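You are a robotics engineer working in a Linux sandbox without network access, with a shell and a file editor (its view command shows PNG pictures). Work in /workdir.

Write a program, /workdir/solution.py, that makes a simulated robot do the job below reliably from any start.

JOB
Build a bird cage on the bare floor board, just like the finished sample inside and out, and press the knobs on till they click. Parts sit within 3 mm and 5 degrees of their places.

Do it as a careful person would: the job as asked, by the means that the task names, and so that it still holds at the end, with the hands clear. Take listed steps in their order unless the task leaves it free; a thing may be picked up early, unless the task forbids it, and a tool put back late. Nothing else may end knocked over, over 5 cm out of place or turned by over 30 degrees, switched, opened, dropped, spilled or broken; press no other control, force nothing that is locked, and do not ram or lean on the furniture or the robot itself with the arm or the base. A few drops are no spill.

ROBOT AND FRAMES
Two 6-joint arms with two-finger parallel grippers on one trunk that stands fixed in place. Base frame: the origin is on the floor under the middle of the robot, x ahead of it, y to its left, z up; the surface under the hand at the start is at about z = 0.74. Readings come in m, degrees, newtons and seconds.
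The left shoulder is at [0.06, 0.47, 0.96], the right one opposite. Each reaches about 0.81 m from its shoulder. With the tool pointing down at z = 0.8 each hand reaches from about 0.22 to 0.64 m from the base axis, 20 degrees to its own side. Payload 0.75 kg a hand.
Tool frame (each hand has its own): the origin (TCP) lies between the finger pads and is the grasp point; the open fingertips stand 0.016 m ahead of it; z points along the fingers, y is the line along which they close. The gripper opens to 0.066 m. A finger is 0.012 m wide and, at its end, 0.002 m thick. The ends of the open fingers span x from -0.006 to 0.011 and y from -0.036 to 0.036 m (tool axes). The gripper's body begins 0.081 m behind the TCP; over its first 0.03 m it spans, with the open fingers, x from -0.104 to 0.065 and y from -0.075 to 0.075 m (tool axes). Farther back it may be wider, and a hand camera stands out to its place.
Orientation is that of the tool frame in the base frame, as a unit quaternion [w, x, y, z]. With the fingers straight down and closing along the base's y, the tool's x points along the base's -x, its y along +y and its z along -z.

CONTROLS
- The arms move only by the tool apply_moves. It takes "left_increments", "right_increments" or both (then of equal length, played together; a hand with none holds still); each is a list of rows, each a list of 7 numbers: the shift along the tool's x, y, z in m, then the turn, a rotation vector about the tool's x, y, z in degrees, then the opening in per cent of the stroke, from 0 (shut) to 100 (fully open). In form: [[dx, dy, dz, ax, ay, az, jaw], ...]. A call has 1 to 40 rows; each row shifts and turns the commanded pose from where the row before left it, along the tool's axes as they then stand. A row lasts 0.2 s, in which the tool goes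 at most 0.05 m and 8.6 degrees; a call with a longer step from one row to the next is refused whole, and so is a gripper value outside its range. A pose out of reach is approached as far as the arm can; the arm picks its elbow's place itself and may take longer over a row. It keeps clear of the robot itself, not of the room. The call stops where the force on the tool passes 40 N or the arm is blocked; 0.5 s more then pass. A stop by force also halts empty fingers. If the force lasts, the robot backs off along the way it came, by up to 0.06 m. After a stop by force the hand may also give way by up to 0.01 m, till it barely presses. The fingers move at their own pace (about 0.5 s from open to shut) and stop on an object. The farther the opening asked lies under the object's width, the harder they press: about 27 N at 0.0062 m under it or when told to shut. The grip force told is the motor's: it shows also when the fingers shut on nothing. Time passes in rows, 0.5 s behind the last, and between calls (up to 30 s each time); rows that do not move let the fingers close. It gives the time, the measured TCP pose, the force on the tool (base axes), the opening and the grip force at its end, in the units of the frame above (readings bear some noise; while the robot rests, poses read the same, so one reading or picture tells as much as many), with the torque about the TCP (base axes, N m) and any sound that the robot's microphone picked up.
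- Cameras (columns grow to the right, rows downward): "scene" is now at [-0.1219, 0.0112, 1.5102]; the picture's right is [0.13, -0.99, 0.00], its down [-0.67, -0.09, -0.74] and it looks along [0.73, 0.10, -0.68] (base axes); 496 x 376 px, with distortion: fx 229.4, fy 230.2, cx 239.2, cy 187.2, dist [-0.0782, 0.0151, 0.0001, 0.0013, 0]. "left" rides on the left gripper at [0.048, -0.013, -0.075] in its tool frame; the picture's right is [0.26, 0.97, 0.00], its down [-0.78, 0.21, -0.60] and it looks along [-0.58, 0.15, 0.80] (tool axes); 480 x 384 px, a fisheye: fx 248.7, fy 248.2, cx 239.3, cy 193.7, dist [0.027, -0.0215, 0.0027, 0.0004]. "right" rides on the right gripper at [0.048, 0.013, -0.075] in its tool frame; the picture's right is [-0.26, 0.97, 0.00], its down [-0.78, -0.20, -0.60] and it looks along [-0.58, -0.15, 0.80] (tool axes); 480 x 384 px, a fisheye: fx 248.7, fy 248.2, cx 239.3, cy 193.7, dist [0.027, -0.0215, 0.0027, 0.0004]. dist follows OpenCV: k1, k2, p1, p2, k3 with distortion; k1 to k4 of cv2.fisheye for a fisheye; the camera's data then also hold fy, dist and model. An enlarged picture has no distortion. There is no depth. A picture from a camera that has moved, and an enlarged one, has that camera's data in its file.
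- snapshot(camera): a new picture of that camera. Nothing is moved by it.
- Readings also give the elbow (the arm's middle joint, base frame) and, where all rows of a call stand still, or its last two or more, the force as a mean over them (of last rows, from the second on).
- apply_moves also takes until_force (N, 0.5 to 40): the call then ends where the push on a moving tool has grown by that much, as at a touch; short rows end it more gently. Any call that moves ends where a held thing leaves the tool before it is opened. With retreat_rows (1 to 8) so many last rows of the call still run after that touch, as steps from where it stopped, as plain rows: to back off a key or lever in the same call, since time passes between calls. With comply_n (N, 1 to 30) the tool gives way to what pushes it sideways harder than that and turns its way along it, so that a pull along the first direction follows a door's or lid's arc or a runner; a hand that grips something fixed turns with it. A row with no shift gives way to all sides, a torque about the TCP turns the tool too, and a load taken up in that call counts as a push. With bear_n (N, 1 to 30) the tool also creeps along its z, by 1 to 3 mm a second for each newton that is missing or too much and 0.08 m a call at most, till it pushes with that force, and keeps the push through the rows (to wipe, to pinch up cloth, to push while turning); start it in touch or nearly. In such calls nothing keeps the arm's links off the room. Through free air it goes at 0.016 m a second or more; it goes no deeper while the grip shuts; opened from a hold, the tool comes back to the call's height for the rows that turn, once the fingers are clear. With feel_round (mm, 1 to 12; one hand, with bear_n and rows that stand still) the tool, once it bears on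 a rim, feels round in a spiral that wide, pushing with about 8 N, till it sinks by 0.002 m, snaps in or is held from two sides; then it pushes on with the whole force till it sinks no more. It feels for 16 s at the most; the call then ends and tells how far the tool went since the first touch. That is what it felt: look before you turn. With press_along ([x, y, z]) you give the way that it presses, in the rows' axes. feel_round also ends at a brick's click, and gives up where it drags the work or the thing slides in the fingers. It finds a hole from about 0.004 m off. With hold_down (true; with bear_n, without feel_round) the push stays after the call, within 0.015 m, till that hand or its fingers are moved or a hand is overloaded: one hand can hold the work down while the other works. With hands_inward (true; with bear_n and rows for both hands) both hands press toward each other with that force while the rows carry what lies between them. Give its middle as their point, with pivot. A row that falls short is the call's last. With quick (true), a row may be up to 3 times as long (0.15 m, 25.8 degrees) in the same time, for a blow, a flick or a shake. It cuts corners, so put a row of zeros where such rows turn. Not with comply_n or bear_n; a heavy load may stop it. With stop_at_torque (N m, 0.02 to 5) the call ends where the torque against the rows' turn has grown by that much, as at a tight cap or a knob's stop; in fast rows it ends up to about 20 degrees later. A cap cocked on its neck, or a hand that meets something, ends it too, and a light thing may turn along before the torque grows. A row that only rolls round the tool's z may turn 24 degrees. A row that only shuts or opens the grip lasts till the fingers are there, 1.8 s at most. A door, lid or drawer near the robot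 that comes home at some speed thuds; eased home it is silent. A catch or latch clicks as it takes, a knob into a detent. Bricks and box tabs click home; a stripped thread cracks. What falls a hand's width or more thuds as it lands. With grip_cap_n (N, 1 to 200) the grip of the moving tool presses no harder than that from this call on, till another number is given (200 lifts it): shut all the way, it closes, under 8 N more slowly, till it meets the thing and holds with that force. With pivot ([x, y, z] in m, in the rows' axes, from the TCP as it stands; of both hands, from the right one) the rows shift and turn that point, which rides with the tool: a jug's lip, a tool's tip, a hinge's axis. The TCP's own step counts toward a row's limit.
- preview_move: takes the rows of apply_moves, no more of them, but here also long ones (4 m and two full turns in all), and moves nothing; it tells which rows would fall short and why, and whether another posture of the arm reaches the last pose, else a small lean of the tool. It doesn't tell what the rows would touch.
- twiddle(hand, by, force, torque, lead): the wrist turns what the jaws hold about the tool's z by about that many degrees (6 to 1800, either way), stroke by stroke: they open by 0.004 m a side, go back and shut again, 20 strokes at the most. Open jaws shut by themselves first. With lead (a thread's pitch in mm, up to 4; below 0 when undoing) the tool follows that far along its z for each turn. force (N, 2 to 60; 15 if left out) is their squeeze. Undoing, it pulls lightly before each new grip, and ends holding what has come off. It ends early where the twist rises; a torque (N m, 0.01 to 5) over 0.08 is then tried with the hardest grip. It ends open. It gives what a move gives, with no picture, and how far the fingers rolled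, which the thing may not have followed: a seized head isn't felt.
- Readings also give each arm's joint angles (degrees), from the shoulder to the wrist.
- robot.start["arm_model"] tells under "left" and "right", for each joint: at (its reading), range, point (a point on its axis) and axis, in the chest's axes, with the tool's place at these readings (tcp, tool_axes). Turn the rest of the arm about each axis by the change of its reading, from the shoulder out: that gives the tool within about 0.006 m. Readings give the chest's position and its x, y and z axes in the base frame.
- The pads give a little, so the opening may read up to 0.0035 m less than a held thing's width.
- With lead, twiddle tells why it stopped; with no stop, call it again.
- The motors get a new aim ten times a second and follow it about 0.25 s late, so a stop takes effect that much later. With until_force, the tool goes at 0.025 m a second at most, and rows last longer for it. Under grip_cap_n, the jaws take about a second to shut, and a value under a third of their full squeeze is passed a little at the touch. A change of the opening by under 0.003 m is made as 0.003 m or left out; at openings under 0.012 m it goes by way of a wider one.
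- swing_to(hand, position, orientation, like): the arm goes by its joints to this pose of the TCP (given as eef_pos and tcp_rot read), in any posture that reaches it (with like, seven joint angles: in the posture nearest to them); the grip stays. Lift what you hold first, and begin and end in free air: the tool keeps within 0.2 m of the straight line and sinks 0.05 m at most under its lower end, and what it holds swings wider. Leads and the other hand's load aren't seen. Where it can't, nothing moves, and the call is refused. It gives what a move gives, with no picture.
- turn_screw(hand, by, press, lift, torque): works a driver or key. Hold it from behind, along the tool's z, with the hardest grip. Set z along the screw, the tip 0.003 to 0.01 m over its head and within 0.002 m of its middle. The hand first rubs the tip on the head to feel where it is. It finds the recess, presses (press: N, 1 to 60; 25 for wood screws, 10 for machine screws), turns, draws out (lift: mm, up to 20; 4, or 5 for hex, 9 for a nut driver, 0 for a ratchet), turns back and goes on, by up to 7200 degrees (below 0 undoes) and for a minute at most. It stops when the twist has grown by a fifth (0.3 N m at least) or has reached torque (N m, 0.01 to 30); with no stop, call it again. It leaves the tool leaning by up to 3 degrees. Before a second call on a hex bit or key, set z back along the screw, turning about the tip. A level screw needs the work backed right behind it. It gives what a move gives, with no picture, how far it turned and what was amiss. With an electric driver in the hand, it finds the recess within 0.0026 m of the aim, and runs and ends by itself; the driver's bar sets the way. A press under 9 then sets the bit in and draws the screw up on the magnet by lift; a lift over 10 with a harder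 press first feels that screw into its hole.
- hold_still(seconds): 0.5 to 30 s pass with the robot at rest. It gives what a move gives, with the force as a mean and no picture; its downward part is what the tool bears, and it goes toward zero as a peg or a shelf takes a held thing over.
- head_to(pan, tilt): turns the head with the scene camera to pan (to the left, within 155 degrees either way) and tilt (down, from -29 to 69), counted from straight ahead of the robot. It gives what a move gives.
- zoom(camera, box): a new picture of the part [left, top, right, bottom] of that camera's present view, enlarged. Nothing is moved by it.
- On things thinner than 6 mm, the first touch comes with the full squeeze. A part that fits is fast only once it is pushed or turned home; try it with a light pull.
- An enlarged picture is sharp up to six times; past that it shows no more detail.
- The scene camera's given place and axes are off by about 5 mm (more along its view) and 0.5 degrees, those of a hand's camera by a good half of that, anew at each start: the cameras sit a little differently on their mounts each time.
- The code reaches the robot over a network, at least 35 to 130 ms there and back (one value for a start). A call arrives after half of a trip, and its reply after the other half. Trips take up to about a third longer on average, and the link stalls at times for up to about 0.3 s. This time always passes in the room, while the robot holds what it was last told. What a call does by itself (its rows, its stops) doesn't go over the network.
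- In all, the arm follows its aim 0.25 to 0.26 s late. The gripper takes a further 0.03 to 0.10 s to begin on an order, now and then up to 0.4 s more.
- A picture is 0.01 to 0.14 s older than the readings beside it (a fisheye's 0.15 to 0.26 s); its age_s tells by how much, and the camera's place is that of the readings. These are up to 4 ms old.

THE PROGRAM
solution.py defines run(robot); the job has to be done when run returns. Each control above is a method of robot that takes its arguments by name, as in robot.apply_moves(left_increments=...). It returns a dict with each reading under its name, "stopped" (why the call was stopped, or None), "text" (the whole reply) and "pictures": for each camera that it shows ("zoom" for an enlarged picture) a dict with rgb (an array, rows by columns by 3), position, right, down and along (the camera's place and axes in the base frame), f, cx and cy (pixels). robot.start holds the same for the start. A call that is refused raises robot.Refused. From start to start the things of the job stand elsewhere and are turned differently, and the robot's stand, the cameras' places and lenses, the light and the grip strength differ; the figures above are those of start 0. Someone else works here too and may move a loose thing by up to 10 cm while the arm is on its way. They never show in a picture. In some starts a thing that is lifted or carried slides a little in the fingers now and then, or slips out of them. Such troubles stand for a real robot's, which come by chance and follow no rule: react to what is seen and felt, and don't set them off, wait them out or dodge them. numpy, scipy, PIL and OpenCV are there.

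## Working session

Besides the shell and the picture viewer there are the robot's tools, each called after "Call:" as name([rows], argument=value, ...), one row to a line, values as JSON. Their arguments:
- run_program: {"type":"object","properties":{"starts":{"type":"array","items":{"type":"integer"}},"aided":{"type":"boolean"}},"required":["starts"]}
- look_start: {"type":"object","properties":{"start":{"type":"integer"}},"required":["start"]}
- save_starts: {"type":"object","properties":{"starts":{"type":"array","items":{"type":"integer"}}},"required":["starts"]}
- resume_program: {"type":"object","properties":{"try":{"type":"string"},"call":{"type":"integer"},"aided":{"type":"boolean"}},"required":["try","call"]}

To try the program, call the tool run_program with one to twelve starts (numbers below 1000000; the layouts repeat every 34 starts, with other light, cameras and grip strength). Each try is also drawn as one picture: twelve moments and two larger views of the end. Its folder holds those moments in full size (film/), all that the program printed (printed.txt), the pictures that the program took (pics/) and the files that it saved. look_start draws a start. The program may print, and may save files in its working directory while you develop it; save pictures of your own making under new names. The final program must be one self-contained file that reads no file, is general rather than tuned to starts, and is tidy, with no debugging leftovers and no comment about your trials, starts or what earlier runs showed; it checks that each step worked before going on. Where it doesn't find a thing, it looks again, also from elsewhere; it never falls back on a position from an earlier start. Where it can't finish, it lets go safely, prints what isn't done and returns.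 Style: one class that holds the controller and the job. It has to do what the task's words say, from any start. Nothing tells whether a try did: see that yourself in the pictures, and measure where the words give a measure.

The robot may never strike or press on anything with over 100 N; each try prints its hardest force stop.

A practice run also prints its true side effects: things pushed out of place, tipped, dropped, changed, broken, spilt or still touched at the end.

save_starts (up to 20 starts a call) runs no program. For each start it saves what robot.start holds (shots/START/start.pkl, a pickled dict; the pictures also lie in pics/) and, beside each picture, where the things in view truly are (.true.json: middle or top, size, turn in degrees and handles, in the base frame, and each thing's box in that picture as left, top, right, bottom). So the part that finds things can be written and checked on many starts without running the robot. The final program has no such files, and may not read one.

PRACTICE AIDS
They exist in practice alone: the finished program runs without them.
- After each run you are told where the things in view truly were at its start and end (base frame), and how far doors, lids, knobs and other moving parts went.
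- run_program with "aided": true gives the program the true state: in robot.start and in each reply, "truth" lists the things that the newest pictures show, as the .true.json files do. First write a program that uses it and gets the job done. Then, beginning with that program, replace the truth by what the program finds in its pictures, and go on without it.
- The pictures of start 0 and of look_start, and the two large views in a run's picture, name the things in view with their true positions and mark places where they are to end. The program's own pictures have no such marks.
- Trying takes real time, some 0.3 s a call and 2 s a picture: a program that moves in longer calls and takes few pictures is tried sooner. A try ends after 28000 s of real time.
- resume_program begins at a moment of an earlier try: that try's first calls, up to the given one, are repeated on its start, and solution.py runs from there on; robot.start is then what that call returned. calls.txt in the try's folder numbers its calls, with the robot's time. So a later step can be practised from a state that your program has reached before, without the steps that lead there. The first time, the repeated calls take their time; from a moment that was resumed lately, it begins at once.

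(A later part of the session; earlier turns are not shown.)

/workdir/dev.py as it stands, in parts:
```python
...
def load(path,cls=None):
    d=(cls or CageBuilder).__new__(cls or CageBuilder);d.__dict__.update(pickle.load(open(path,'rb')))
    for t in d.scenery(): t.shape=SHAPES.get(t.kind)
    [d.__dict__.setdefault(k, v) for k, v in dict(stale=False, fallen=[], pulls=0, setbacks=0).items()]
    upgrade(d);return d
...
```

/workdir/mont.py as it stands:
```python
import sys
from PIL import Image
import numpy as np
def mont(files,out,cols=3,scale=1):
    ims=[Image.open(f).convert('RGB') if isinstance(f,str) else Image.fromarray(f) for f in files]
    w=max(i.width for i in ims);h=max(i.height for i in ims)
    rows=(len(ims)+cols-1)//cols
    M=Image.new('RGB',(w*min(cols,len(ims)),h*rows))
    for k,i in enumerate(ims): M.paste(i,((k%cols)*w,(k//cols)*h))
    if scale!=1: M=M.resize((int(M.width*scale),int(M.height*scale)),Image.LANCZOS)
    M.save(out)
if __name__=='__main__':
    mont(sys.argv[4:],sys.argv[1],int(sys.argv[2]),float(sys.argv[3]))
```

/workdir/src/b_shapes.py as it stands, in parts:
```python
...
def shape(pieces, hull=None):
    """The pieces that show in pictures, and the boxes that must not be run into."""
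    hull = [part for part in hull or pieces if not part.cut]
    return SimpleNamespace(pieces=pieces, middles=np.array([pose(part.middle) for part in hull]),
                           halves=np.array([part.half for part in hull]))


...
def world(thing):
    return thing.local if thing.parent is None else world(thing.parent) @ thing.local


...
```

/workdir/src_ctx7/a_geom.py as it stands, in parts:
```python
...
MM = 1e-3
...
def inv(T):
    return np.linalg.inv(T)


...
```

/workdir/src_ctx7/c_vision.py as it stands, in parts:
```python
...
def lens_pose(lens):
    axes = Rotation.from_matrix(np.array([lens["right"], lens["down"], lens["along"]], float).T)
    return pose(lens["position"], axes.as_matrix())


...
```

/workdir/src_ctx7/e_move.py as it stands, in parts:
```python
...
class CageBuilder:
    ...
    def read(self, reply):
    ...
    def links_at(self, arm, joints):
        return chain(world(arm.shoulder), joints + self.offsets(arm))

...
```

```bash
cd /workdir && python3 mont.py m.png 2 0.5 runs/026_start107/v183.jpg runs/026_start107/v187.jpg runs/026_start107/v189.jpg; grep -n "knob 3" runs/026_start107/printed.txt | head -8 | cut -c1-170
```

```text
20:  [20@16] best_of scene knob 3 n=32 worth 9.61 at [641.29 -99.97 750.5 ] -47 0.9s
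21:  [21@17] match scene ok knob 3:0.89/58 all 0.79 strain 0.3 moved [ 0.6  -1.05  0.  ] [ 0.   -0.    0.73] 0.0s
267:== @742 t=1108 aside knob 3 right cost 7.3 tilt 42 to [ 436.72 -412.81  750.5 ]
268:  [183@746] best_of right knob 3 n=8 worth 0.00 at [ 643.9  -101.67  750.5 ] -22 0.4s
269:the knob 3 isn't where it was
270:  [184@751] best_of scene knob 3 n=0 worth 0.00 at [ 643.9  -101.67  750.5 ] -22 0.0s
271:  [185@751] best_of scene knob 3 n=0 worth 0.00 at [ 643.9  -101.67  750.5 ] -22 0.0s
272:  [186@751] best_of scene knob 3 n=0 worth 0.00 at [ 643.9  -101.67  750.5 ] -22 0.0s
```

View /workdir/m.png

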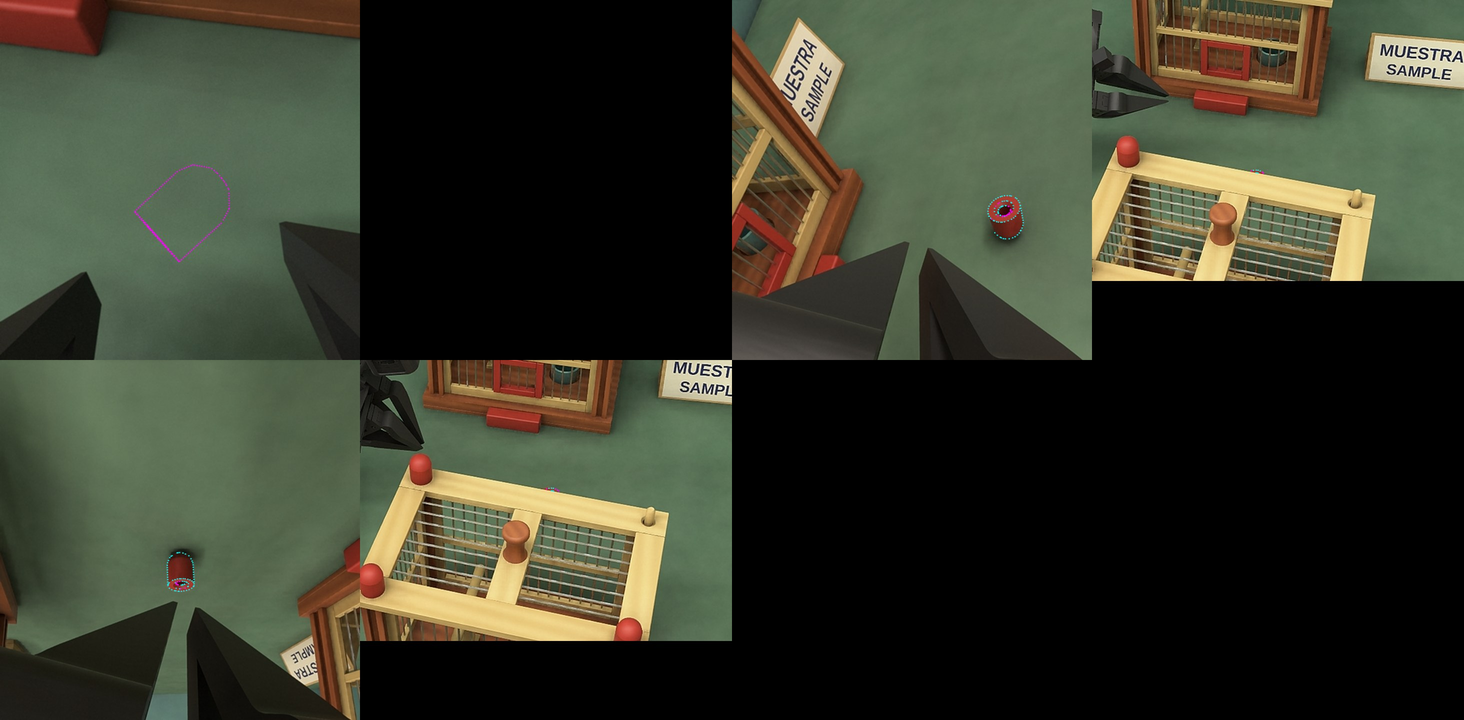

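```bash
cd /workdir && cat > t_when.py <<'E'
import sys
from dev import *
run=sys.argv[1];P=np.array([[float(x) for x in sys.argv[2].split(',')]]);R=float(sys.argv[3]);lo,hi,step=map(int,sys.argv[4:7])
out=[];last=-99
for f in sorted(glob.glob(f'runs/{run}/pics/*.json')):
    n=int(f.split('/')[-1].split('_')[0]);l=json.load(open(f))
    if not lo<=n<=hi or n<last+step or abs(l['position'][2]-1.5)>.1 or l.get('dist'): continue
    v=(P[0]-l['position']);z=v@l['along'];u=np.array([l['cx']+l['f']*(v@l['right'])/z,l['cy']+l['f']*(v@l['down'])/z]);r=l['f']*R/z
    im=cv2.imread(f[:-4]+'png')
    if u.min()<10 or u[0]>im.shape[1]-10 or u[1]>im.shape[0]-10: continue
    M=np.array([[100/r,0,100-u[0]*100/r],[0,100/r,100-u[1]*100/r]]);c=cv2.warpAffine(im,M,(200,200),flags=cv2.INTER_CUBIC);cv2.putText(c,str(n),(3,14),0,.5,(0,255,255));out.append(c);last=n
while len(out)%7: out.append(np.zeros((200,200,3),np.uint8))
cv2.imwrite('m.png',np.vstack([np.hstack(out[i:i+7]) for i in range(0,len(out),7)]))
E
ls runs/026_start107/pics | sed -n '1,4p;$p'; python3 t_when.py 026_start107 0.61,-0.09,0.75 0.1 0 760 28
```

```text
000_left.json
000_left.png
000_right.json
000_right.png
878_zoom.png
```

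View /workdir/m.png

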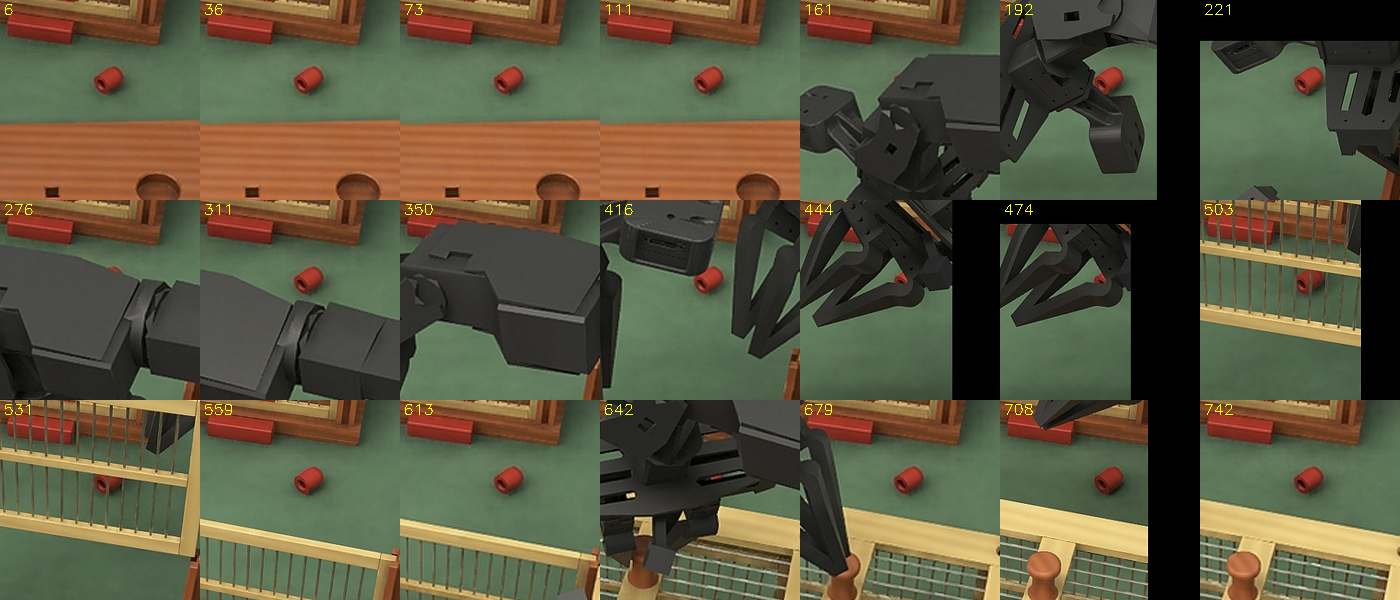

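```bash
cd /workdir && python3 t_when.py 026_start107 0.61,-0.09,0.75 0.13 770 830 1; sed -n 738,748p runs/026_start107/calls.txt | cut -c1-60; python3 - <<'E'
import pickle,numpy as np
np.set_printoptions(precision=1,suppress=True,linewidth=200)
for l in pickle.load(open('runs/026_start107/drives.pkl','rb')):
    if 742<=l['call']<=747: print(l['call'],l['arm'],len(l['path']),l['j0'],l['path'][-1],l['j1'],l['f'])
E
```

```text
738 1106.6 s apply_moves
739 1108.4 s apply_moves
740 1108.6 s zoom
741 1108.8 s zoom
742 1109.0 s zoom
743 1114.0 s apply_moves
744 1115.6 s apply_moves
745 1124.2 s apply_moves
746 1124.4 s zoom
747 1133.3 s apply_moves
748 1133.4 s zoom
743 left 17 [-54.8   3.6  96.4  -0.3  62.9 -13.6] [  8. -25. 100.   0.  95.   0.] [  8.4 -25.2 100.3   0.1  95.1   0.5] [6.5, 1.0, 4.6]
745 right 39 [ -8.2 -25.2 100.6  -0.2  94.8  -0.1] [  38.    52.4   69.2  -40.    25.3 -127.1] [  37.9   52.4   69.1  -39.7   25.4 -127.8] [-11.6, -10.6, 4.4]
747 right 39 [  38.    52.4   69.   -39.7   25.3 -127.7] [ -8. -25. 100.   0.  95.   0.] [ -8.1 -24.9 100.2   0.   95.    0.2] [7.3, -0.7, 6.1]
```

View /workdir/m.png

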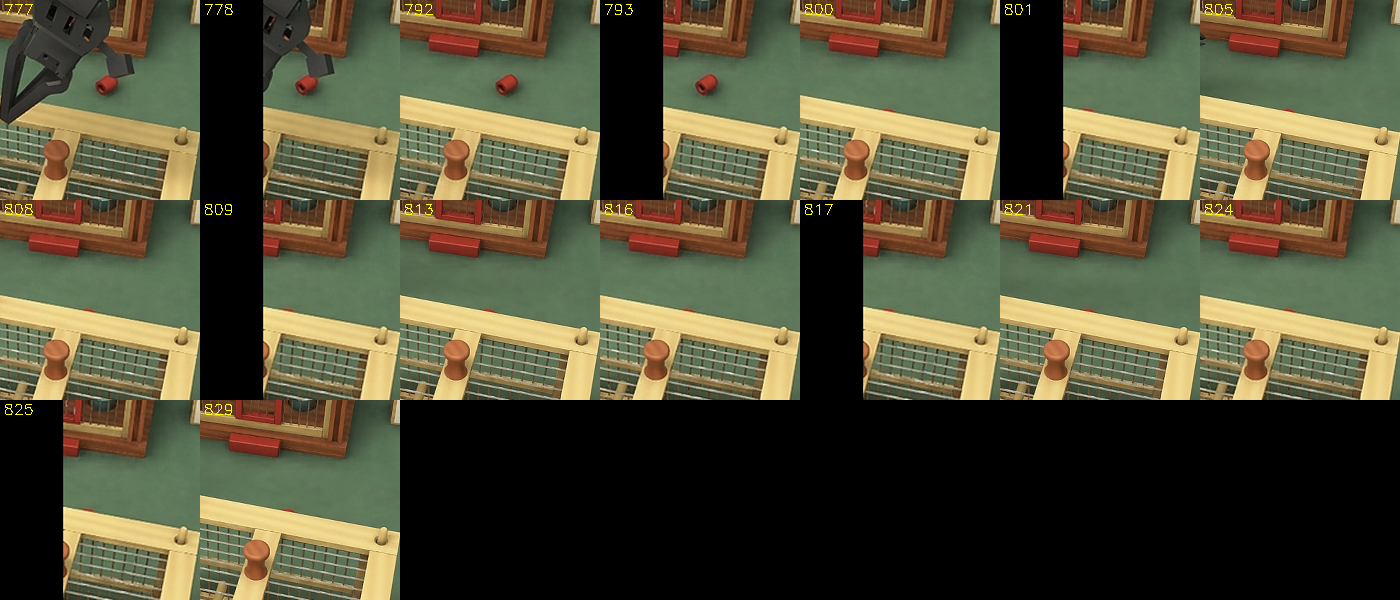

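```bash
cd /workdir && grep -n -B4 "isn't where it was" runs/026_start104/printed.txt | sed -n 6,40p | cut -c1-190
```

```text
--
92-  [63@255] match scene+left+right ok post 3/postR:0.81/589 board:0.90/462 post 2/postR:0.90/327 all 0.85 strain 1.4 moved [ 0.32  0.12 -0.  ] [-0.11  0.11 -0.18] 0.2s
93-== @258 t=440 fit post 5/postR right cost 0.1 tilt 30 to [ 362.61 -111.46  760.  ]
94-  [64@263] match scene+right BAD post 5/postR:0.05/369 postR:0.97/431 perch 1/postR:0.00/17 all 0.60 strain 2.1 moved [0. 0. 0.] [0. 0. 0.] 0.1s
95-  [65@263] match scene+right ok postR:0.97/433 perch 1/postR:0.00/17 post 4/postR:0.75/371 all 0.84 strain 2.1 moved [-0.22  0.11  0.  ] [-0.    0.    0.11] 0.1s
96:the post 5 of the post rack isn't where it was
--
108-  [68@277] best_of left+scene post 5/postR n=17 worth 30.62 at [ 408.03 -468.47  810.64] -130 1.4s
109-== @277 [68] fallen post 5/postR [ 408.03 -468.47  810.64] up [ 0.   -0.08 -1.  ]
110-== @277 t=475 pass post 5/postR right cost 2.2 tilt 40 to [ 406.21   -7.19 1062.94]
111-  [69@282] match scene+right BAD post 5/postR:0.30/290 all 0.29 strain 0.8 moved [0. 0. 0.] [0. 0. 0.] 0.1s
112:the post 5 of the post rack isn't where it was
--
121-  [71@293] best_of left+scene post 5/postR n=8 worth 35.48 at [ 417.63 -481.79  830.47] 27 0.6s
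122-== @293 [71] fallen post 5/postR [ 417.63 -481.79  830.47] up [-0.01  0.    1.  ]
123-== @293 t=503 fit post 5/postR right cost 0.2 tilt 15 to [ 362.55 -111.79  760.  ]
124-  [72@298] match scene+right BAD post 5/postR:0.30/348 all 0.30 strain 1.9 moved [0. 0. 0.] [0. 0. 0.] 0.1s
125:the post 5 of the post rack isn't where it was
--
152-  [84@383] match scene+left+right ok post 4/postR:0.79/544 board:0.85/542 post 2/postR:0.95/254 all 0.80 strain 2.7 moved [-0.   -0.12  0.01] [0.04 0.1  0.82] 0.3s
153-== @386 t=633 fit perch 1/postR right cost 1.8 tilt 45 to [465.23  20.22 760.  ]
154-  [85@391] match scene+right BAD perch 1/postR:0.04/414 postR:0.99/444 all 0.53 strain 1.8 moved [0. 0. 0.] [0. 0. 0.] 0.1s
155-  [86@391] match scene+right ok postR:0.99/444 all 0.98 strain 1.8 moved [ 0.13  1.38 -0.  ] [ 0.   -0.   -0.02] 0.1s
156:the perch 1 of the post rack isn't where it was
--
358-  [182@685] best_of scene post 5/postR n=1 worth 18.42 at [ 363.24 -112.5   840.51] -102 0.0s
359-   leans [ 0.11  0.49 -0.52  1.45 -0.03  0.1   0.44  0.13]
360-== @685 t=1140 fit short wall 2/wallR left cost 3.1 tilt 78 to [ 429.3  -128.39  760.  ]
361-  [183@689] match scene+left BAD short wall 2/wallR:0.18/564 all 0.17 strain 0.7 moved [0. 0. 0.] [0. 0. 0.] 0.1s
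362:the short wall 2 of the wall rack isn't where it was
--
402-  [206@747] best_of scene post 5/postR n=1 worth 21.15 at [ 363.18 -112.51  840.5 ] -103 0.0s
403-   leans [ 0.11  0.47  0.03  0.49  0.07  0.11  0.36 -0.03]
404-== @747 t=1236 pull wallR left cost 0.4 tilt 0 width 16 to [574.91 209.92] -79
405-  [207@751] match scene+left BAD wallR:0.37/568 long wall 4/wallR:0.09/411 all 0.25 strain 2.7 moved [0. 0. 0.] [0. 0. 0.] 0.1s
```

```bash
cd /workdir && python3 mont.py m.png 2 0.5 runs/026_start104/v0{64,65,85,97}.jpg runs/026_start104/v1{76,83}.jpg
```

```text
(no output)
```

View /workdir/m.png

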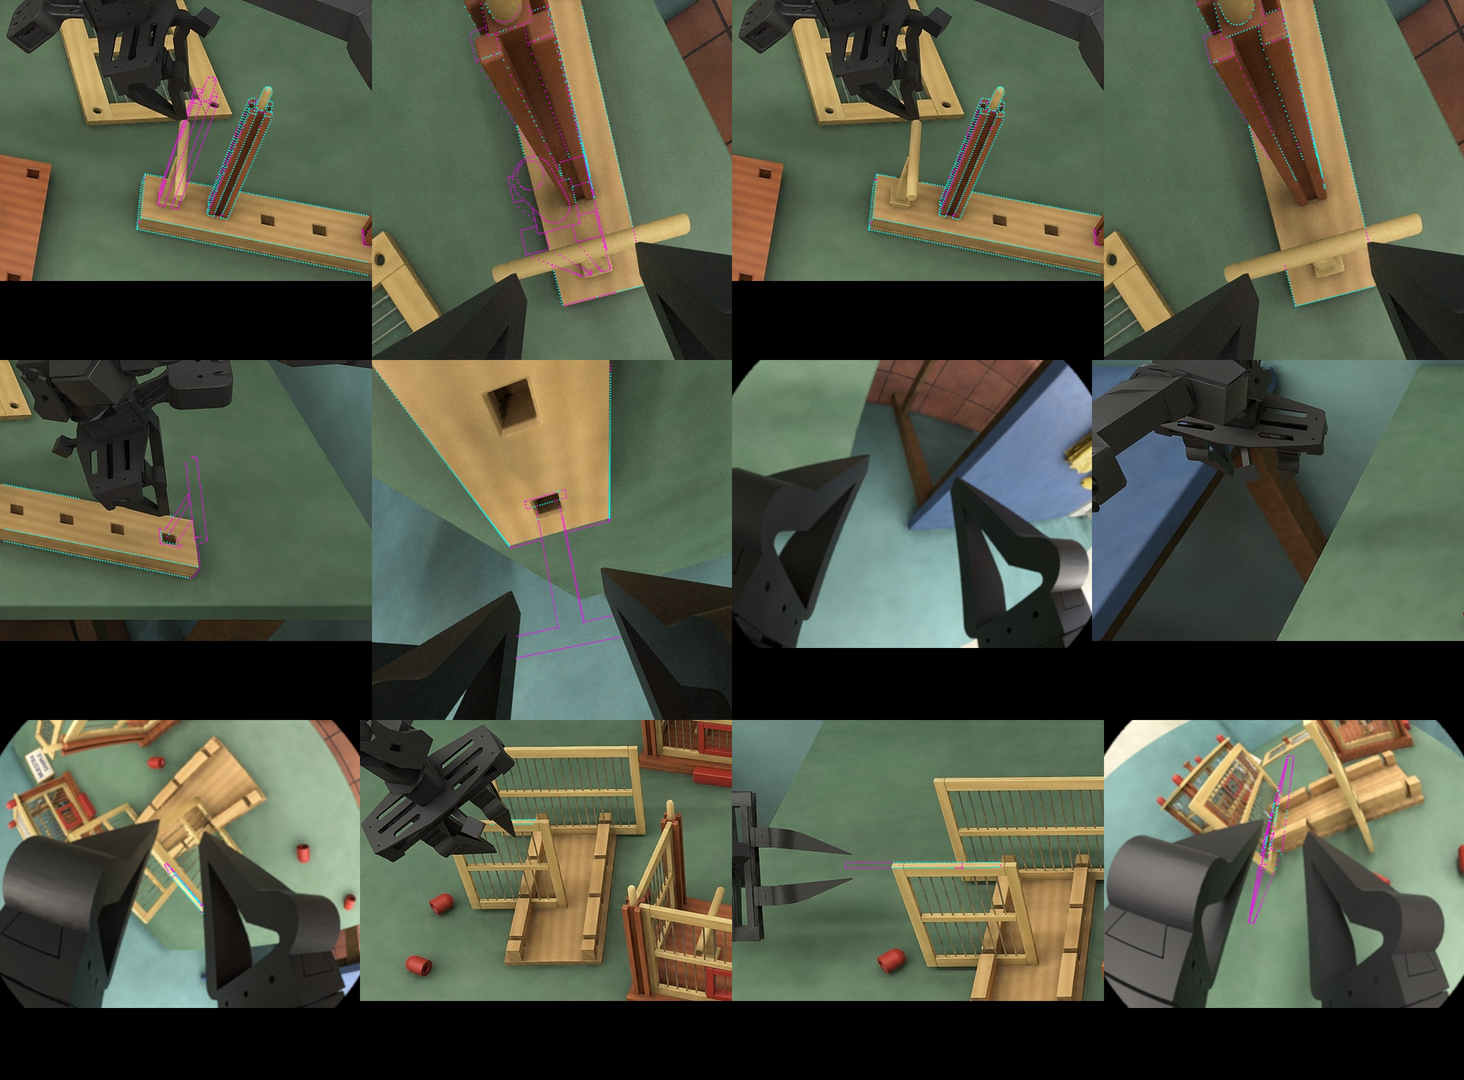

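```bash
cd /workdir && grep -n "postR" runs/026_start104/printed.txt | head -4 | cut -c1-190; grep -n -B8 -A14 "has slipped out" runs/026_start104/printed.txt | cut -c1-170; ls runs/026_start104/film | head -20 | tr '\n' ' '
```

```text
7:  [7@10] best_of scene postR n=4 worth 51.86 at [ 438.  -375.5  750. ] 75 0.3s
8:  [8@11] match scene ok postR:0.91/282 perch 1/postR:0.01/140 post 2/postR:0.83/183 all 0.63 strain 2.1 moved [ 0.25 -1.83  0.  ] [0.  0.  0.6] 0.2s
77:== @184 t=335 fit post 2/postR right cost 1.2 tilt 60 to [546.72  65.48 760.  ]
78:  [54@189] match scene+right ok post 2/postR:0.66/355 postR:0.85/371 perch 1/postR:0.07/277 all 0.57 strain 3.2 moved [-0.05 -0.05 -0.01] [0.02 0.05 0.06] 0.2s
334-  [171@656] best_of scene post 2/postR n=1 worth 1.41 at [546.61  65.22 840.48] 77 0.0s
335-  [172@657] best_of scene post 3/postR n=1 worth 26.59 at [414.63  97.62 840.48] 76 0.0s
336-  [173@658] best_of scene post 5/postR n=1 worth 15.95 at [ 363.1  -112.52  840.51] -103 0.0s
337-   leans [-0.06  0.47  0.01  0.32 -0.08  0.14  0.58  0.2 ]
338-== @658 t=1100 fit short wall 2/wallR left cost 2.8 tilt 70 to [ 429.13 -128.37  760.  ]
339-  [174@662] match scene+left ok short wall 2/wallR:0.83/706 wallR:0.82/422 long wall 4/wallR:0.91/555 all 0.85 strain 2.6 moved [-0.27 -0.29 -0.01] [-0.    0.03  0.14
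340-   jaws @664 0 -> 4.8
341-  STOP 665 apply_moves stopped in row 7 (left hand): the held thing left the tool; the commanded pose is now the measured one
342:the short wall 2 of the wall rack has slipped out of the fingers
343-  [g@673] short wall 2/wallR scene 0.58@[ 222 -174  831] 0.54@[ 217 -161  842] 0.53@[ 255 -199  798] 0.3s
344-  [g@673] short wall 2/wallR scene 0.79@[ 236 -313  799] 0.76@[ 230 -331  806] 0.76@[ 244 -347  793] 0.3s
345-  [g@673] short wall 2/wallR scene 0.94@[704 620 814] 0.78@[587 343 814] 0.63@[247 564 829] 0.3s
346-  [g@676] short wall 2/wallR left+scene 0.51@[601 262 775] 0.48@[559 326 798] 0.47@[517 306 837] 0.7s
347-  [g@676] short wall 2/wallR scene+left 0.52@[535 315 843] 0.51@[530 313 838] 0.49@[554 324 783] 0.6s
348-  [175@676] best_of left+scene short wall 2/wallR n=17 worth 0.00 at [555.54 215.97 857.97] -89 1.8s
349-  [g@679] short wall 2/wallR left+scene 0.38@[628 319 754] 0.38@[549 242 779] 0.38@[622 293 770] 0.6s
350-  [g@679] short wall 2/wallR scene+left 0.45@[649 373 786] 0.44@[647 340 813] 0.42@[632 300 754] 0.5s
351-  [176@679] best_of left+scene short wall 2/wallR n=17 worth 28.83 at [647.38 336.11 813.53] -91 1.6s
352-== @679 [176] fallen short wall 2/wallR [647.38 336.11 813.53] up [0.02 0.75 0.66]
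353-  [177@681] match scene ok board:0.97/226 perch 1/postR:0.85/101 post 2/postR:0.67/169 all 0.88 strain 1.0 moved [ 0.06 -0.02  0.  ] [-0.   -0.    0.04] 0.2s
354-  [178@682] best_of scene post 4/postR n=1 worth 15.98 at [ 495.2  -144.88  840.49] 167 0.0s
355-  [179@683] best_of scene post 2/postR n=1 worth 0.00 at [546.62  65.37 840.48] 78 0.0s
356-  [180@683] best_of scene post 2/postR n=67 worth 62.64 at [546.08  65.24 841.11] 77 3.3s
00_0s.png 01_53s.png 02_146s.png 03_246s.png 04_374s.png 05_519s.png 06_771s.png 07_951s.png 08_1123s.png 09_1324s.png 10_1623s.png 11_1945s.png 
```

```bash
cd /workdir && sed -n 1,400p src/c_vision.py | grep -n "^def \|^[A-Z_]* =" ; grep -n "def likely_poses" -A42 src/c_vision.py; grep -n "def fair_match" -A6 src/*.py
```

```text
4:HUES = {GREEN: ([(-0.10, -0.12), (-0.17, -0.19), (-0.25, -0.27)], 0.045),
10:TABLE_HUE = np.array([-0.20, -0.22])
13:def hue_distances():
24:HUE_DISTANCES = hue_distances()
27:def lens_pose(lens):
32:def project(lens, points):
51:def sight_lines(view, uv):
60:def pixels(view, points):
64:def hues(colours):
69:def likeness(colours, tint):
79:def colour_cast(view):
92:def table_edge(view):
104:def cast(things, eye, rays):
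135:def outline(view, thing, gap):
156:def in_picture(view, points, margin=4):
163:def edge_marks(view, things, targets, most=600):
201:def find_edges(marks, reach):
222:def sensitivity(belief, marks, targets):
231:def best_guess(J, score, chance):
257:def shares(marks, targets):
263:def fit(belief, views, things, targets):
299:def fair_match(thing):
304:def unexplained(view, things):
316:def likely_poses(views, likes, group, starts, freedom, chance, count=4):
316:def likely_poses(views, likes, group, starts, freedom, chance, count=4):
317-    """Poses, the likeliest first and each with its worth, in which a group of things falls on its own colours.
318-
319-    The group rides on its first thing. Each start pose is moved level onto such a colour in the first view; the best
320-    are then varied along and about those of the base's axes that are free.
321-    """
322-    parts = [(part, inv(world(group[0])) @ world(thing)) for thing in group for part in thing.shape.pieces
323-             if not part.cut and part.stuff != ROUGH]
324-    areas, stuffs = np.array([(part.area, part.stuff) for part, _ in parts]).T
325-    weights = areas / np.sqrt((stuffs[:, None] == stuffs) @ areas)
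326-    drawn = [parts[k] for k in chance.choice(len(parts), 160, p=weights / weights.sum())]
327-    points = np.array([apply(T, chance.dirichlet(np.full(len(part.points), 2 / len(part.points))) @ part.points)
328-                       for part, T in drawn])
329-    stuff, middle, size = np.array([part.stuff for part, _ in drawn]), points.mean(0), np.ptp(points, axis=0).max()
330-    points, tries, eye = points - middle, starts @ pose(middle), world(views[0].camera)[:3, 3]
331-    anchors, inside = chance.integers(len(points), size=len(tries)), np.zeros(len(tries), bool)
332-    for kind in np.unique(stuff):
333-        (rows, columns), own = np.nonzero(likes[0][..., kind] > 0.5), np.flatnonzero(stuff[anchors] == kind)
334-        if len(rows):
335-            rays = sight_lines(views[0], np.c_[columns, rows][chance.integers(len(rows), size=len(own))])
336-            arms = np.einsum("nij,nj->ni", tries[own, :3, :3], points[anchors[own]])
337-            reach = (tries[own, 2, 3] + arms[:, 2] - eye[2]) / np.minimum(rays[:, 2], -0.01)
338-            tries[own, :3, 3] = eye + rays * reach[:, None] - arms
339-            inside[own] = np.all((tries[own, :2, 3] > WORK_AREA[0]) & (tries[own, :2, 3] < WORK_AREA[1]), 1)
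340-    tries, best = tries[inside][:5000], []
341-    for blur in (0.05, 0.035, 0.02, 0.012, 0.006):
342-        if not len(tries):
343-            return []
344-        spots = (points @ tries[:, :3, :3].transpose(0, 2, 1) + tries[:, None, :3, 3]).reshape(-1, 3)
345-        worth = -0.15 * np.abs(tries[:, 2, :3]).min(1)  # things come to rest with one of their axes level
346-        for view, like in zip(views, likes):
347-            scale = view.lens["f"] / np.median(length(tries[:, :3, 3] - world(view.camera)[:3, 3]))
348-            field = np.pad(cv2.GaussianBlur(like, (0, 0), max(blur * size * scale, 0.5)), ((1, 1), (1, 1), (0, 0)))
349-            u, v = np.clip(np.rint(pixels(view, spots) + 1), 0, np.array(field.shape[1::-1]) - 1).astype(int).T
350-            worth += field[v, u, np.tile(stuff, len(tries))].reshape(len(tries), -1).mean(1) / len(views)
351-        best = []
352-        while len(best) < 3 * count and worth.max() > 0.15:
353-            best.append((tries[worth.argmax()], worth.max()))
354-            near = length(tries[:, :3, 3] - best[-1][0][:3, 3]) < 0.15 * size + 0.01
355-            worth[near & (np.sum(tries[:, :3, :3] * best[-1][0][:3, :3], (1, 2)) > (2.7 if size > 0.05 else -2))] = 0
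356-        tries = np.repeat(np.reshape([T for T, _ in best], (-1, 4, 4)), 150, 0)
357-        jitter = chance.standard_normal((len(tries), 6)) * np.repeat([size, 2], 3) * blur * freedom
358-        jitter[::150] = 0
src/c_vision.py:299:def fair_match(thing):
src/c_vision.py-300-    """The share of a thing's edges that has to be found; the glossy cup and a knob in the fingers show few."""
src/c_vision.py-301-    return {"cup": 0.24, "knob": 0.28}.get(thing.kind, 0.4)
src/c_vision.py-302-
src/c_vision.py-303-
src/c_vision.py-304-def unexplained(view, things):
src/c_vision.py-305-    """The picture's likeness to each stuff, but for what the known things and the robot cover."""
```

```bash
cd /workdir && sed -n 662,672p runs/026_start104/calls.txt | cut -c1-60 | tr '\n' ';'; cat > t_x.py <<'E'
from dev import *
d=load('runs/026_start104/fail665.pkl')
a=d.arms[0]; print(a.width,a.jaw,a.opening, d.last['left_gripper_width'], d.last['left_grasp_force'], d.last['left_force']); print(d.last['text'][:400])
w=[p for p in d.parts if 'short wall 2' in p.name][0]
print((inv(world(w))@world(a.tool))[:3,:]*[1,1,1,1000])
for l in pickle.load(open('runs/026_start104/drives.pkl','rb')):
    if 661<=l['call']<=670: print(l['call'],l['arm'],len(l['path']),d.links_at(a,l['j0'])[6][:3,3]/MM,d.links_at(a,l['path'][-1])[6][:3,3]/MM,d.links_at(a,l['j1'])[6][:3,3]/MM,l['f'])
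E
python3 t_x.py; python3 t_when.py 026_start104 0.56,0.24,0.84 0.13 690 740 1
```

```text
662 1107.6 s snapshot;663 1109.7 s apply_moves;664 1111.1 s apply_moves;665 1113.7 s apply_moves;666 1115.1 s apply_moves;667 1116.9 s apply_moves;668 1117.7 s swing_to;669 1122.7 s apply_moves;670 1122.8 s zoom;671 1122.9 s zoom;672 1122.9 s zoom;0.0 0.0 0.024 0.0 26.2 [-3.2, -0.6, 0.5]
time_s: 1113.7
left_eef_pos: [0.5537, 0.2646, 0.9247]
left_tcp_rot: [0.401, 0.578, -0.577, 0.415]
left_force: [-3.2, -0.6, 0.5]
left_torque: [0.14, -0.08, 0.19]
left_gripper_width: 0.0
left_grasp_force: 26.2
left_joint angles: [2.0, 39.8, 0.0, 82.7, 74.9, 77.3, 58.8]
left_elbow: [0.2979, 0.4622, 1.1521]
right_eef_pos: [0.3084, -0.5066, 1.1372]
right_tcp_rot: [0.084, 0.071, 0.994, -0.006]
right_for
[[  0.34   0.     0.94 -45.31]
 [  0.    -1.    -0.     0.  ]
 [  0.94   0.    -0.34 140.62]]
663 left 6 [552.54 306.47 904.96] [554.35 262.38 887.75] [554.33 261.97 888.17] [-10.8, 1.7, 3.7]
667 left 6 [554.55 261.44 923.45] [554.13 303.77 938.71] [552.31 303.5  944.86] [3.5, -0.8, -7.4]
669 left 22 [551.62 303.58 941.47] [ 311.44  503.18 1137.02] [ 307.81  504.24 1132.97] [6.6, 0.2, 5.3]
```

View /workdir/m.png

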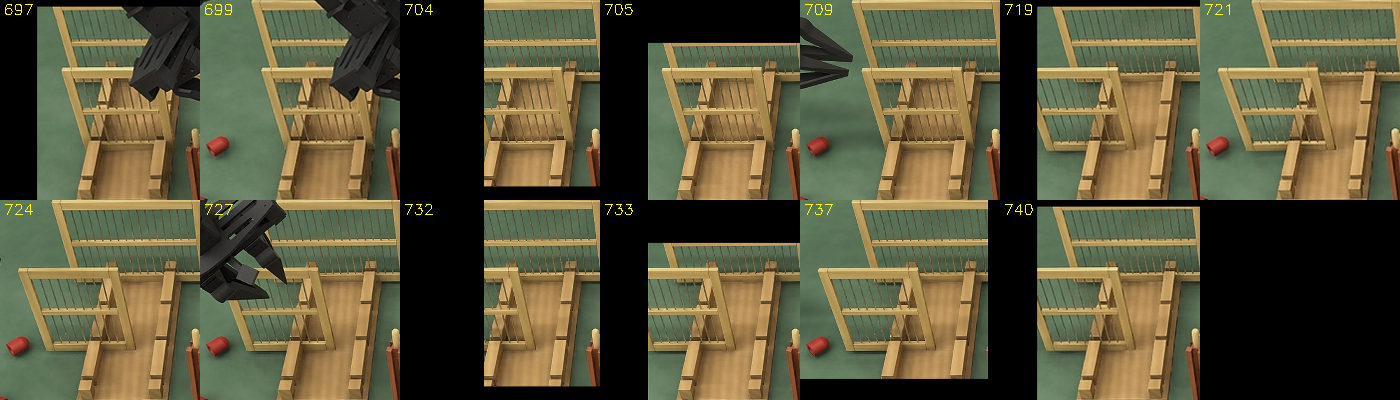

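```bash
cd /workdir && for s in 109 102 106 108 111; do grep -B1 "isn't where it was\|has moved" runs/026_start$s/printed.txt | grep "^  \[" | sed "s/^/$s/" | cut -c1-150; done; grep -A3 "@803 \|@812 " runs/026_start109/printed.txt | grep -v "isn't" | cut -c1-150 | head -12
```

```text
109  [34@76] best_of scene+left knob 1 n=8 worth 0.00 at [447.95 541.41 750.5 ] 99 0.5s
109  [41@106] match scene+left BAD cup:0.00/339 all 0.00 strain 0.1 moved [0. 0. 0.] [0. 0. 0.] 0.1s
109  [165@750] best_of scene+left knob 4 n=8 worth 0.00 at [446.02 548.98 750.5 ] 100 0.5s
109  [180@806] best_of left knob 4 n=8 worth 0.00 at [449.33 554.79 750.5 ] -169 0.4s
109  [185@816] best_of scene+left knob 4 n=8 worth 0.00 at [434.73 587.25 750.5 ] -68 0.6s
109  [190@826] best_of scene+left knob 4 n=8 worth 0.00 at [434.61 587.22 750.5 ] -67 0.6s
102  [33@47] match scene+left BAD board:0.28/663 all 0.28 strain 1.3 moved [0. 0. 0.] [0. 0. 0.] 0.1s
102  [43@118] best_of scene+left knob 3 n=8 worth 0.00 at [321.93 330.05 750.5 ] -16 0.5s
106  [42@115] best_of left knob 3 n=8 worth 50.03 at [602.52 208.52 750.5 ] 26 0.3s
106  [182@721] best_of scene+left knob 1 n=8 worth 0.00 at [422.74 293.92 750.5 ] 177 0.5s
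108  [54@192] match scene+left+right ok board:0.84/832 all 0.83 strain 0.7 moved [-0.3  -0.07  0.  ] [-0.   -0.   -0.08] 0.1s
111  [35@63] best_of scene+left knob 1 n=8 worth 0.00 at [334.88  61.37 750.5 ] -49 0.5s
== @803 t=1166 fit knob 4 left cost 3.5 tilt 50 to [524.84  21.75 918.  ]
  [180@806] best_of left knob 4 n=8 worth 0.00 at [449.33 554.79 750.5 ] -169 0.4s
  [181@811] best_of scene knob 4 n=0 worth 0.00 at [449.33 554.79 750.5 ] -169 0.0s
--
== @812 t=1182 fit knob 4 left cost 4.1 tilt 50 to [524.84  21.78 918.  ]
  [185@816] best_of scene+left knob 4 n=8 worth 0.00 at [434.73 587.25 750.5 ] -68 0.6s
  [186@821] best_of scene knob 4 n=0 worth 0.00 at [434.73 587.25 750.5 ] -68 0.0s
```

```bash
cd /workdir && python3 mont.py m.png 3 0.4 runs/026_start109/v{034,165,180,185,190}.jpg runs/026_start102/v043.jpg runs/026_start106/v182.jpg runs/026_start108/v053.jpg runs/026_start111/v035.jpg; grep "\[53@" runs/026_start108/printed.txt | cut -c1-200
```

```text
  [53@192] match scene+left+right BAD cup:0.18/590 board:0.83/833 all 0.56 strain 0.9 moved [0. 0. 0.] [0. 0. 0.] 0.2s
```

View /workdir/m.png

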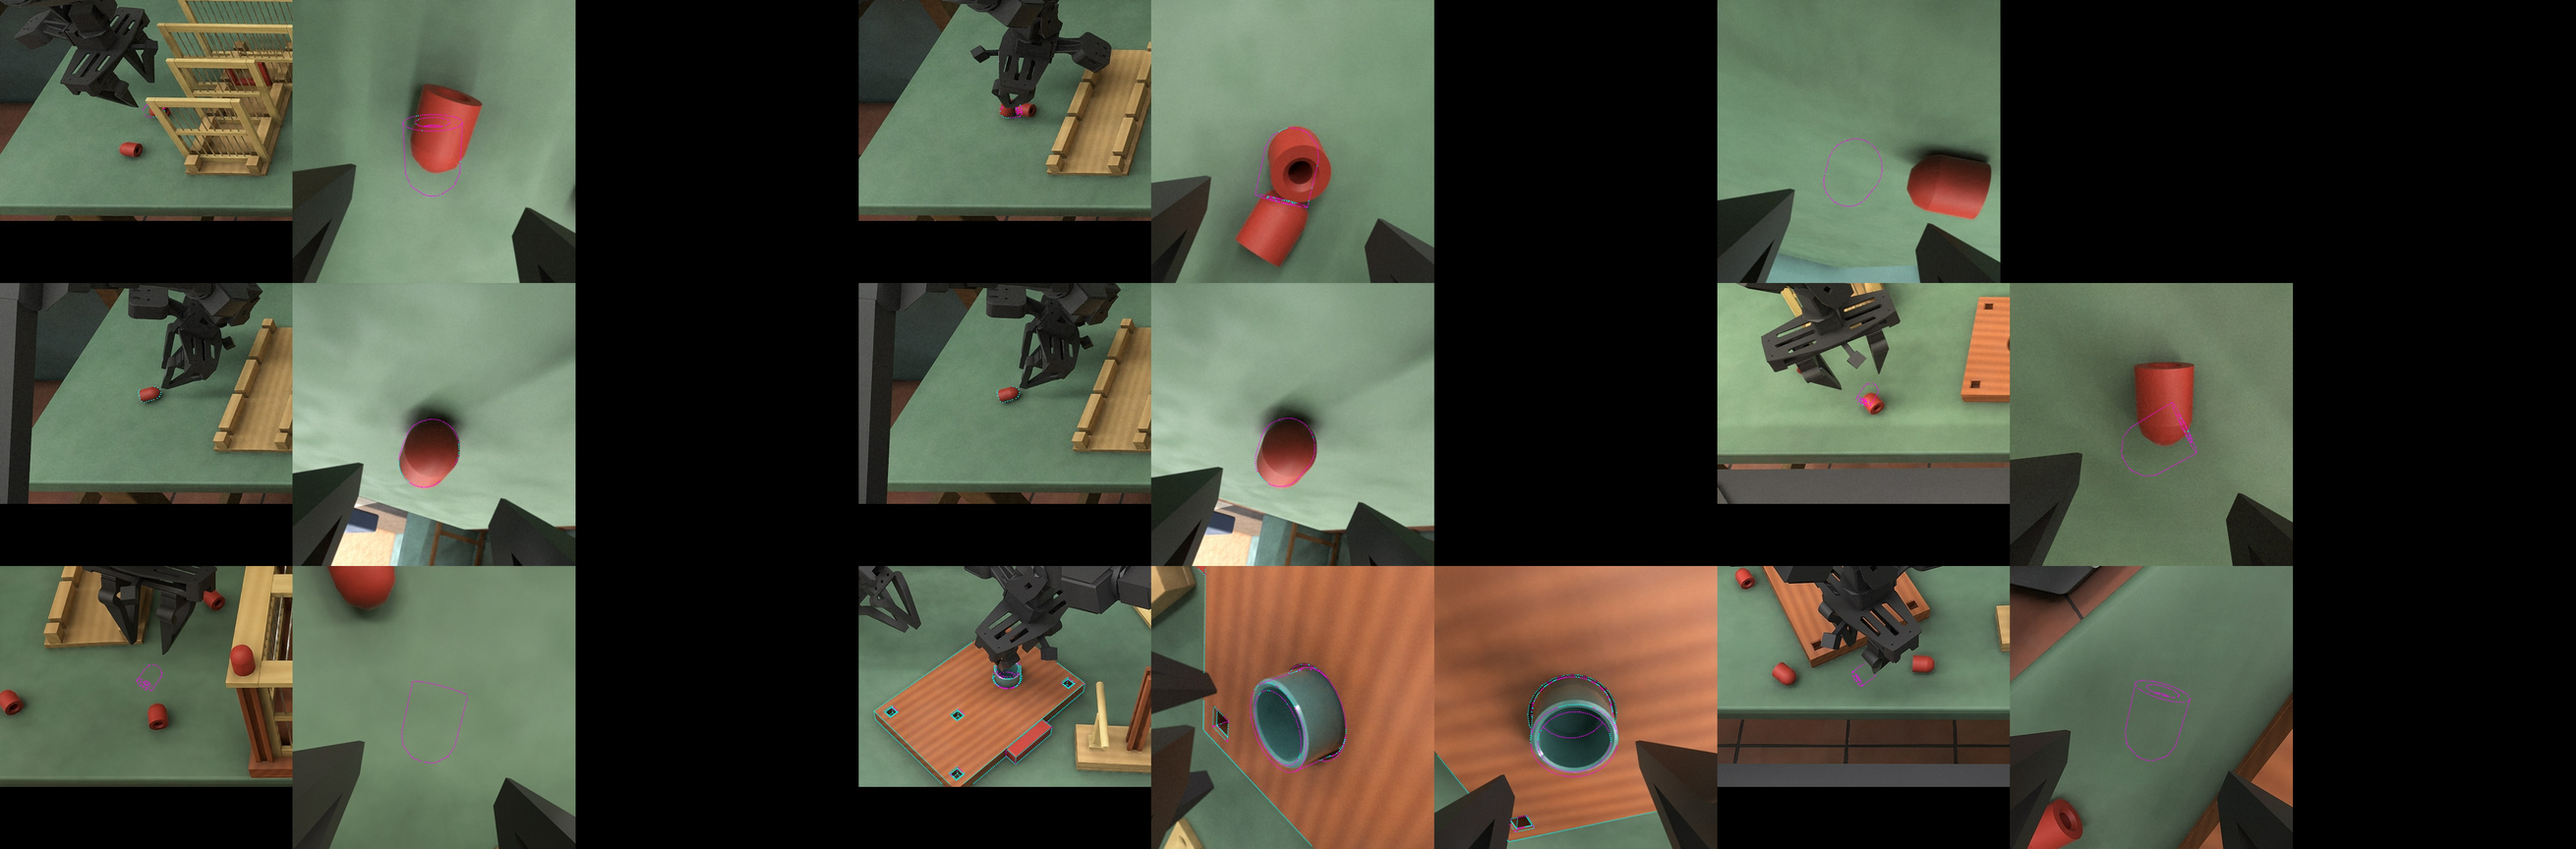

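```bash
cd /workdir && sed -n '/34@76/,/@84 /p' runs/026_start109/printed.txt | cut -c1-150; cat > t_x.py <<'E'
from dev import *
def views_at(d,run,n,cams):
    fs=sorted(glob.glob(f'runs/{run}/pics/*.png'));calls=[l.split() for l in open(f'runs/{run}/calls.txt')]
    k=sum(1 for c in calls if int(c[0])<=n and c[3] in('zoom','snapshot'))
    return fs,k
d=load('runs/026_start109/fail816.pkl')
import os
print([os.path.basename(f) for f in sorted(glob.glob('runs/026_start109/pics/*'))[-6:]], len(glob.glob('runs/026_start109/pics/*.png')))
print(views_at(d,'026_start109',9999,0)[1]); print(open(sorted(glob.glob('runs/026_start109/pics/*.json'))[-1]).read()[:600])
E
python3 t_x.py | head -c 1500
```

```text
  [34@76] best_of scene+left knob 1 n=8 worth 0.00 at [447.95 541.41 750.5 ] 99 0.5s
the knob 1 isn't where it was
  [35@81] best_of scene knob 1 n=0 worth 0.00 at [447.95 541.41 750.5 ] 99 0.0s
  [36@81] best_of scene knob 1 n=8 worth 0.00 at [447.95 541.41 750.5 ] 99 0.2s
  [37@81] best_of scene knob 1 n=24 worth 0.00 at [447.95 541.41 750.5 ] 99 0.5s
  [g@81] knob 1 scene 0.20@[868 159 750] 0.19@[483  26 754] 0.19@[474  24 770] 0.1s
  [g@81] knob 1 scene  0.1s
  [g@81] knob 1 scene 0.41@[439 533 751] 0.41@[418 520 775] 0.41@[431 531 773] 0.1s
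  [g@84] knob 1 left+scene 0.68@[435 530 771] 0.68@[449 534 754] 0.67@[452 523 750] 0.4s
  [g@84] knob 1 scene+left 0.70@[443 531 752] 0.67@[436 533 772] 0.65@[452 525 749] 0.4s
  [38@84] best_of left+scene knob 1 n=40 worth 0.00 at [447.95 541.41 750.5 ] 99 1.5s
== @84 [38] fallen knob 1 not found
['910_zoom.json', '910_zoom.png', '914_zoom.json', '914_zoom.png', '915_zoom.json', '915_zoom.png'] 491
488
{"position": [0.4453, 0.0986, 1.027], "right": [0.6234, 0.7664, -0.155], "down": [0.299, -0.0505, 0.9529], "along": [0.7225, -0.6404, -0.2607], "f": 508.3, "cx": 203.5, "cy": 520.1, "age_s": 0.201}
```

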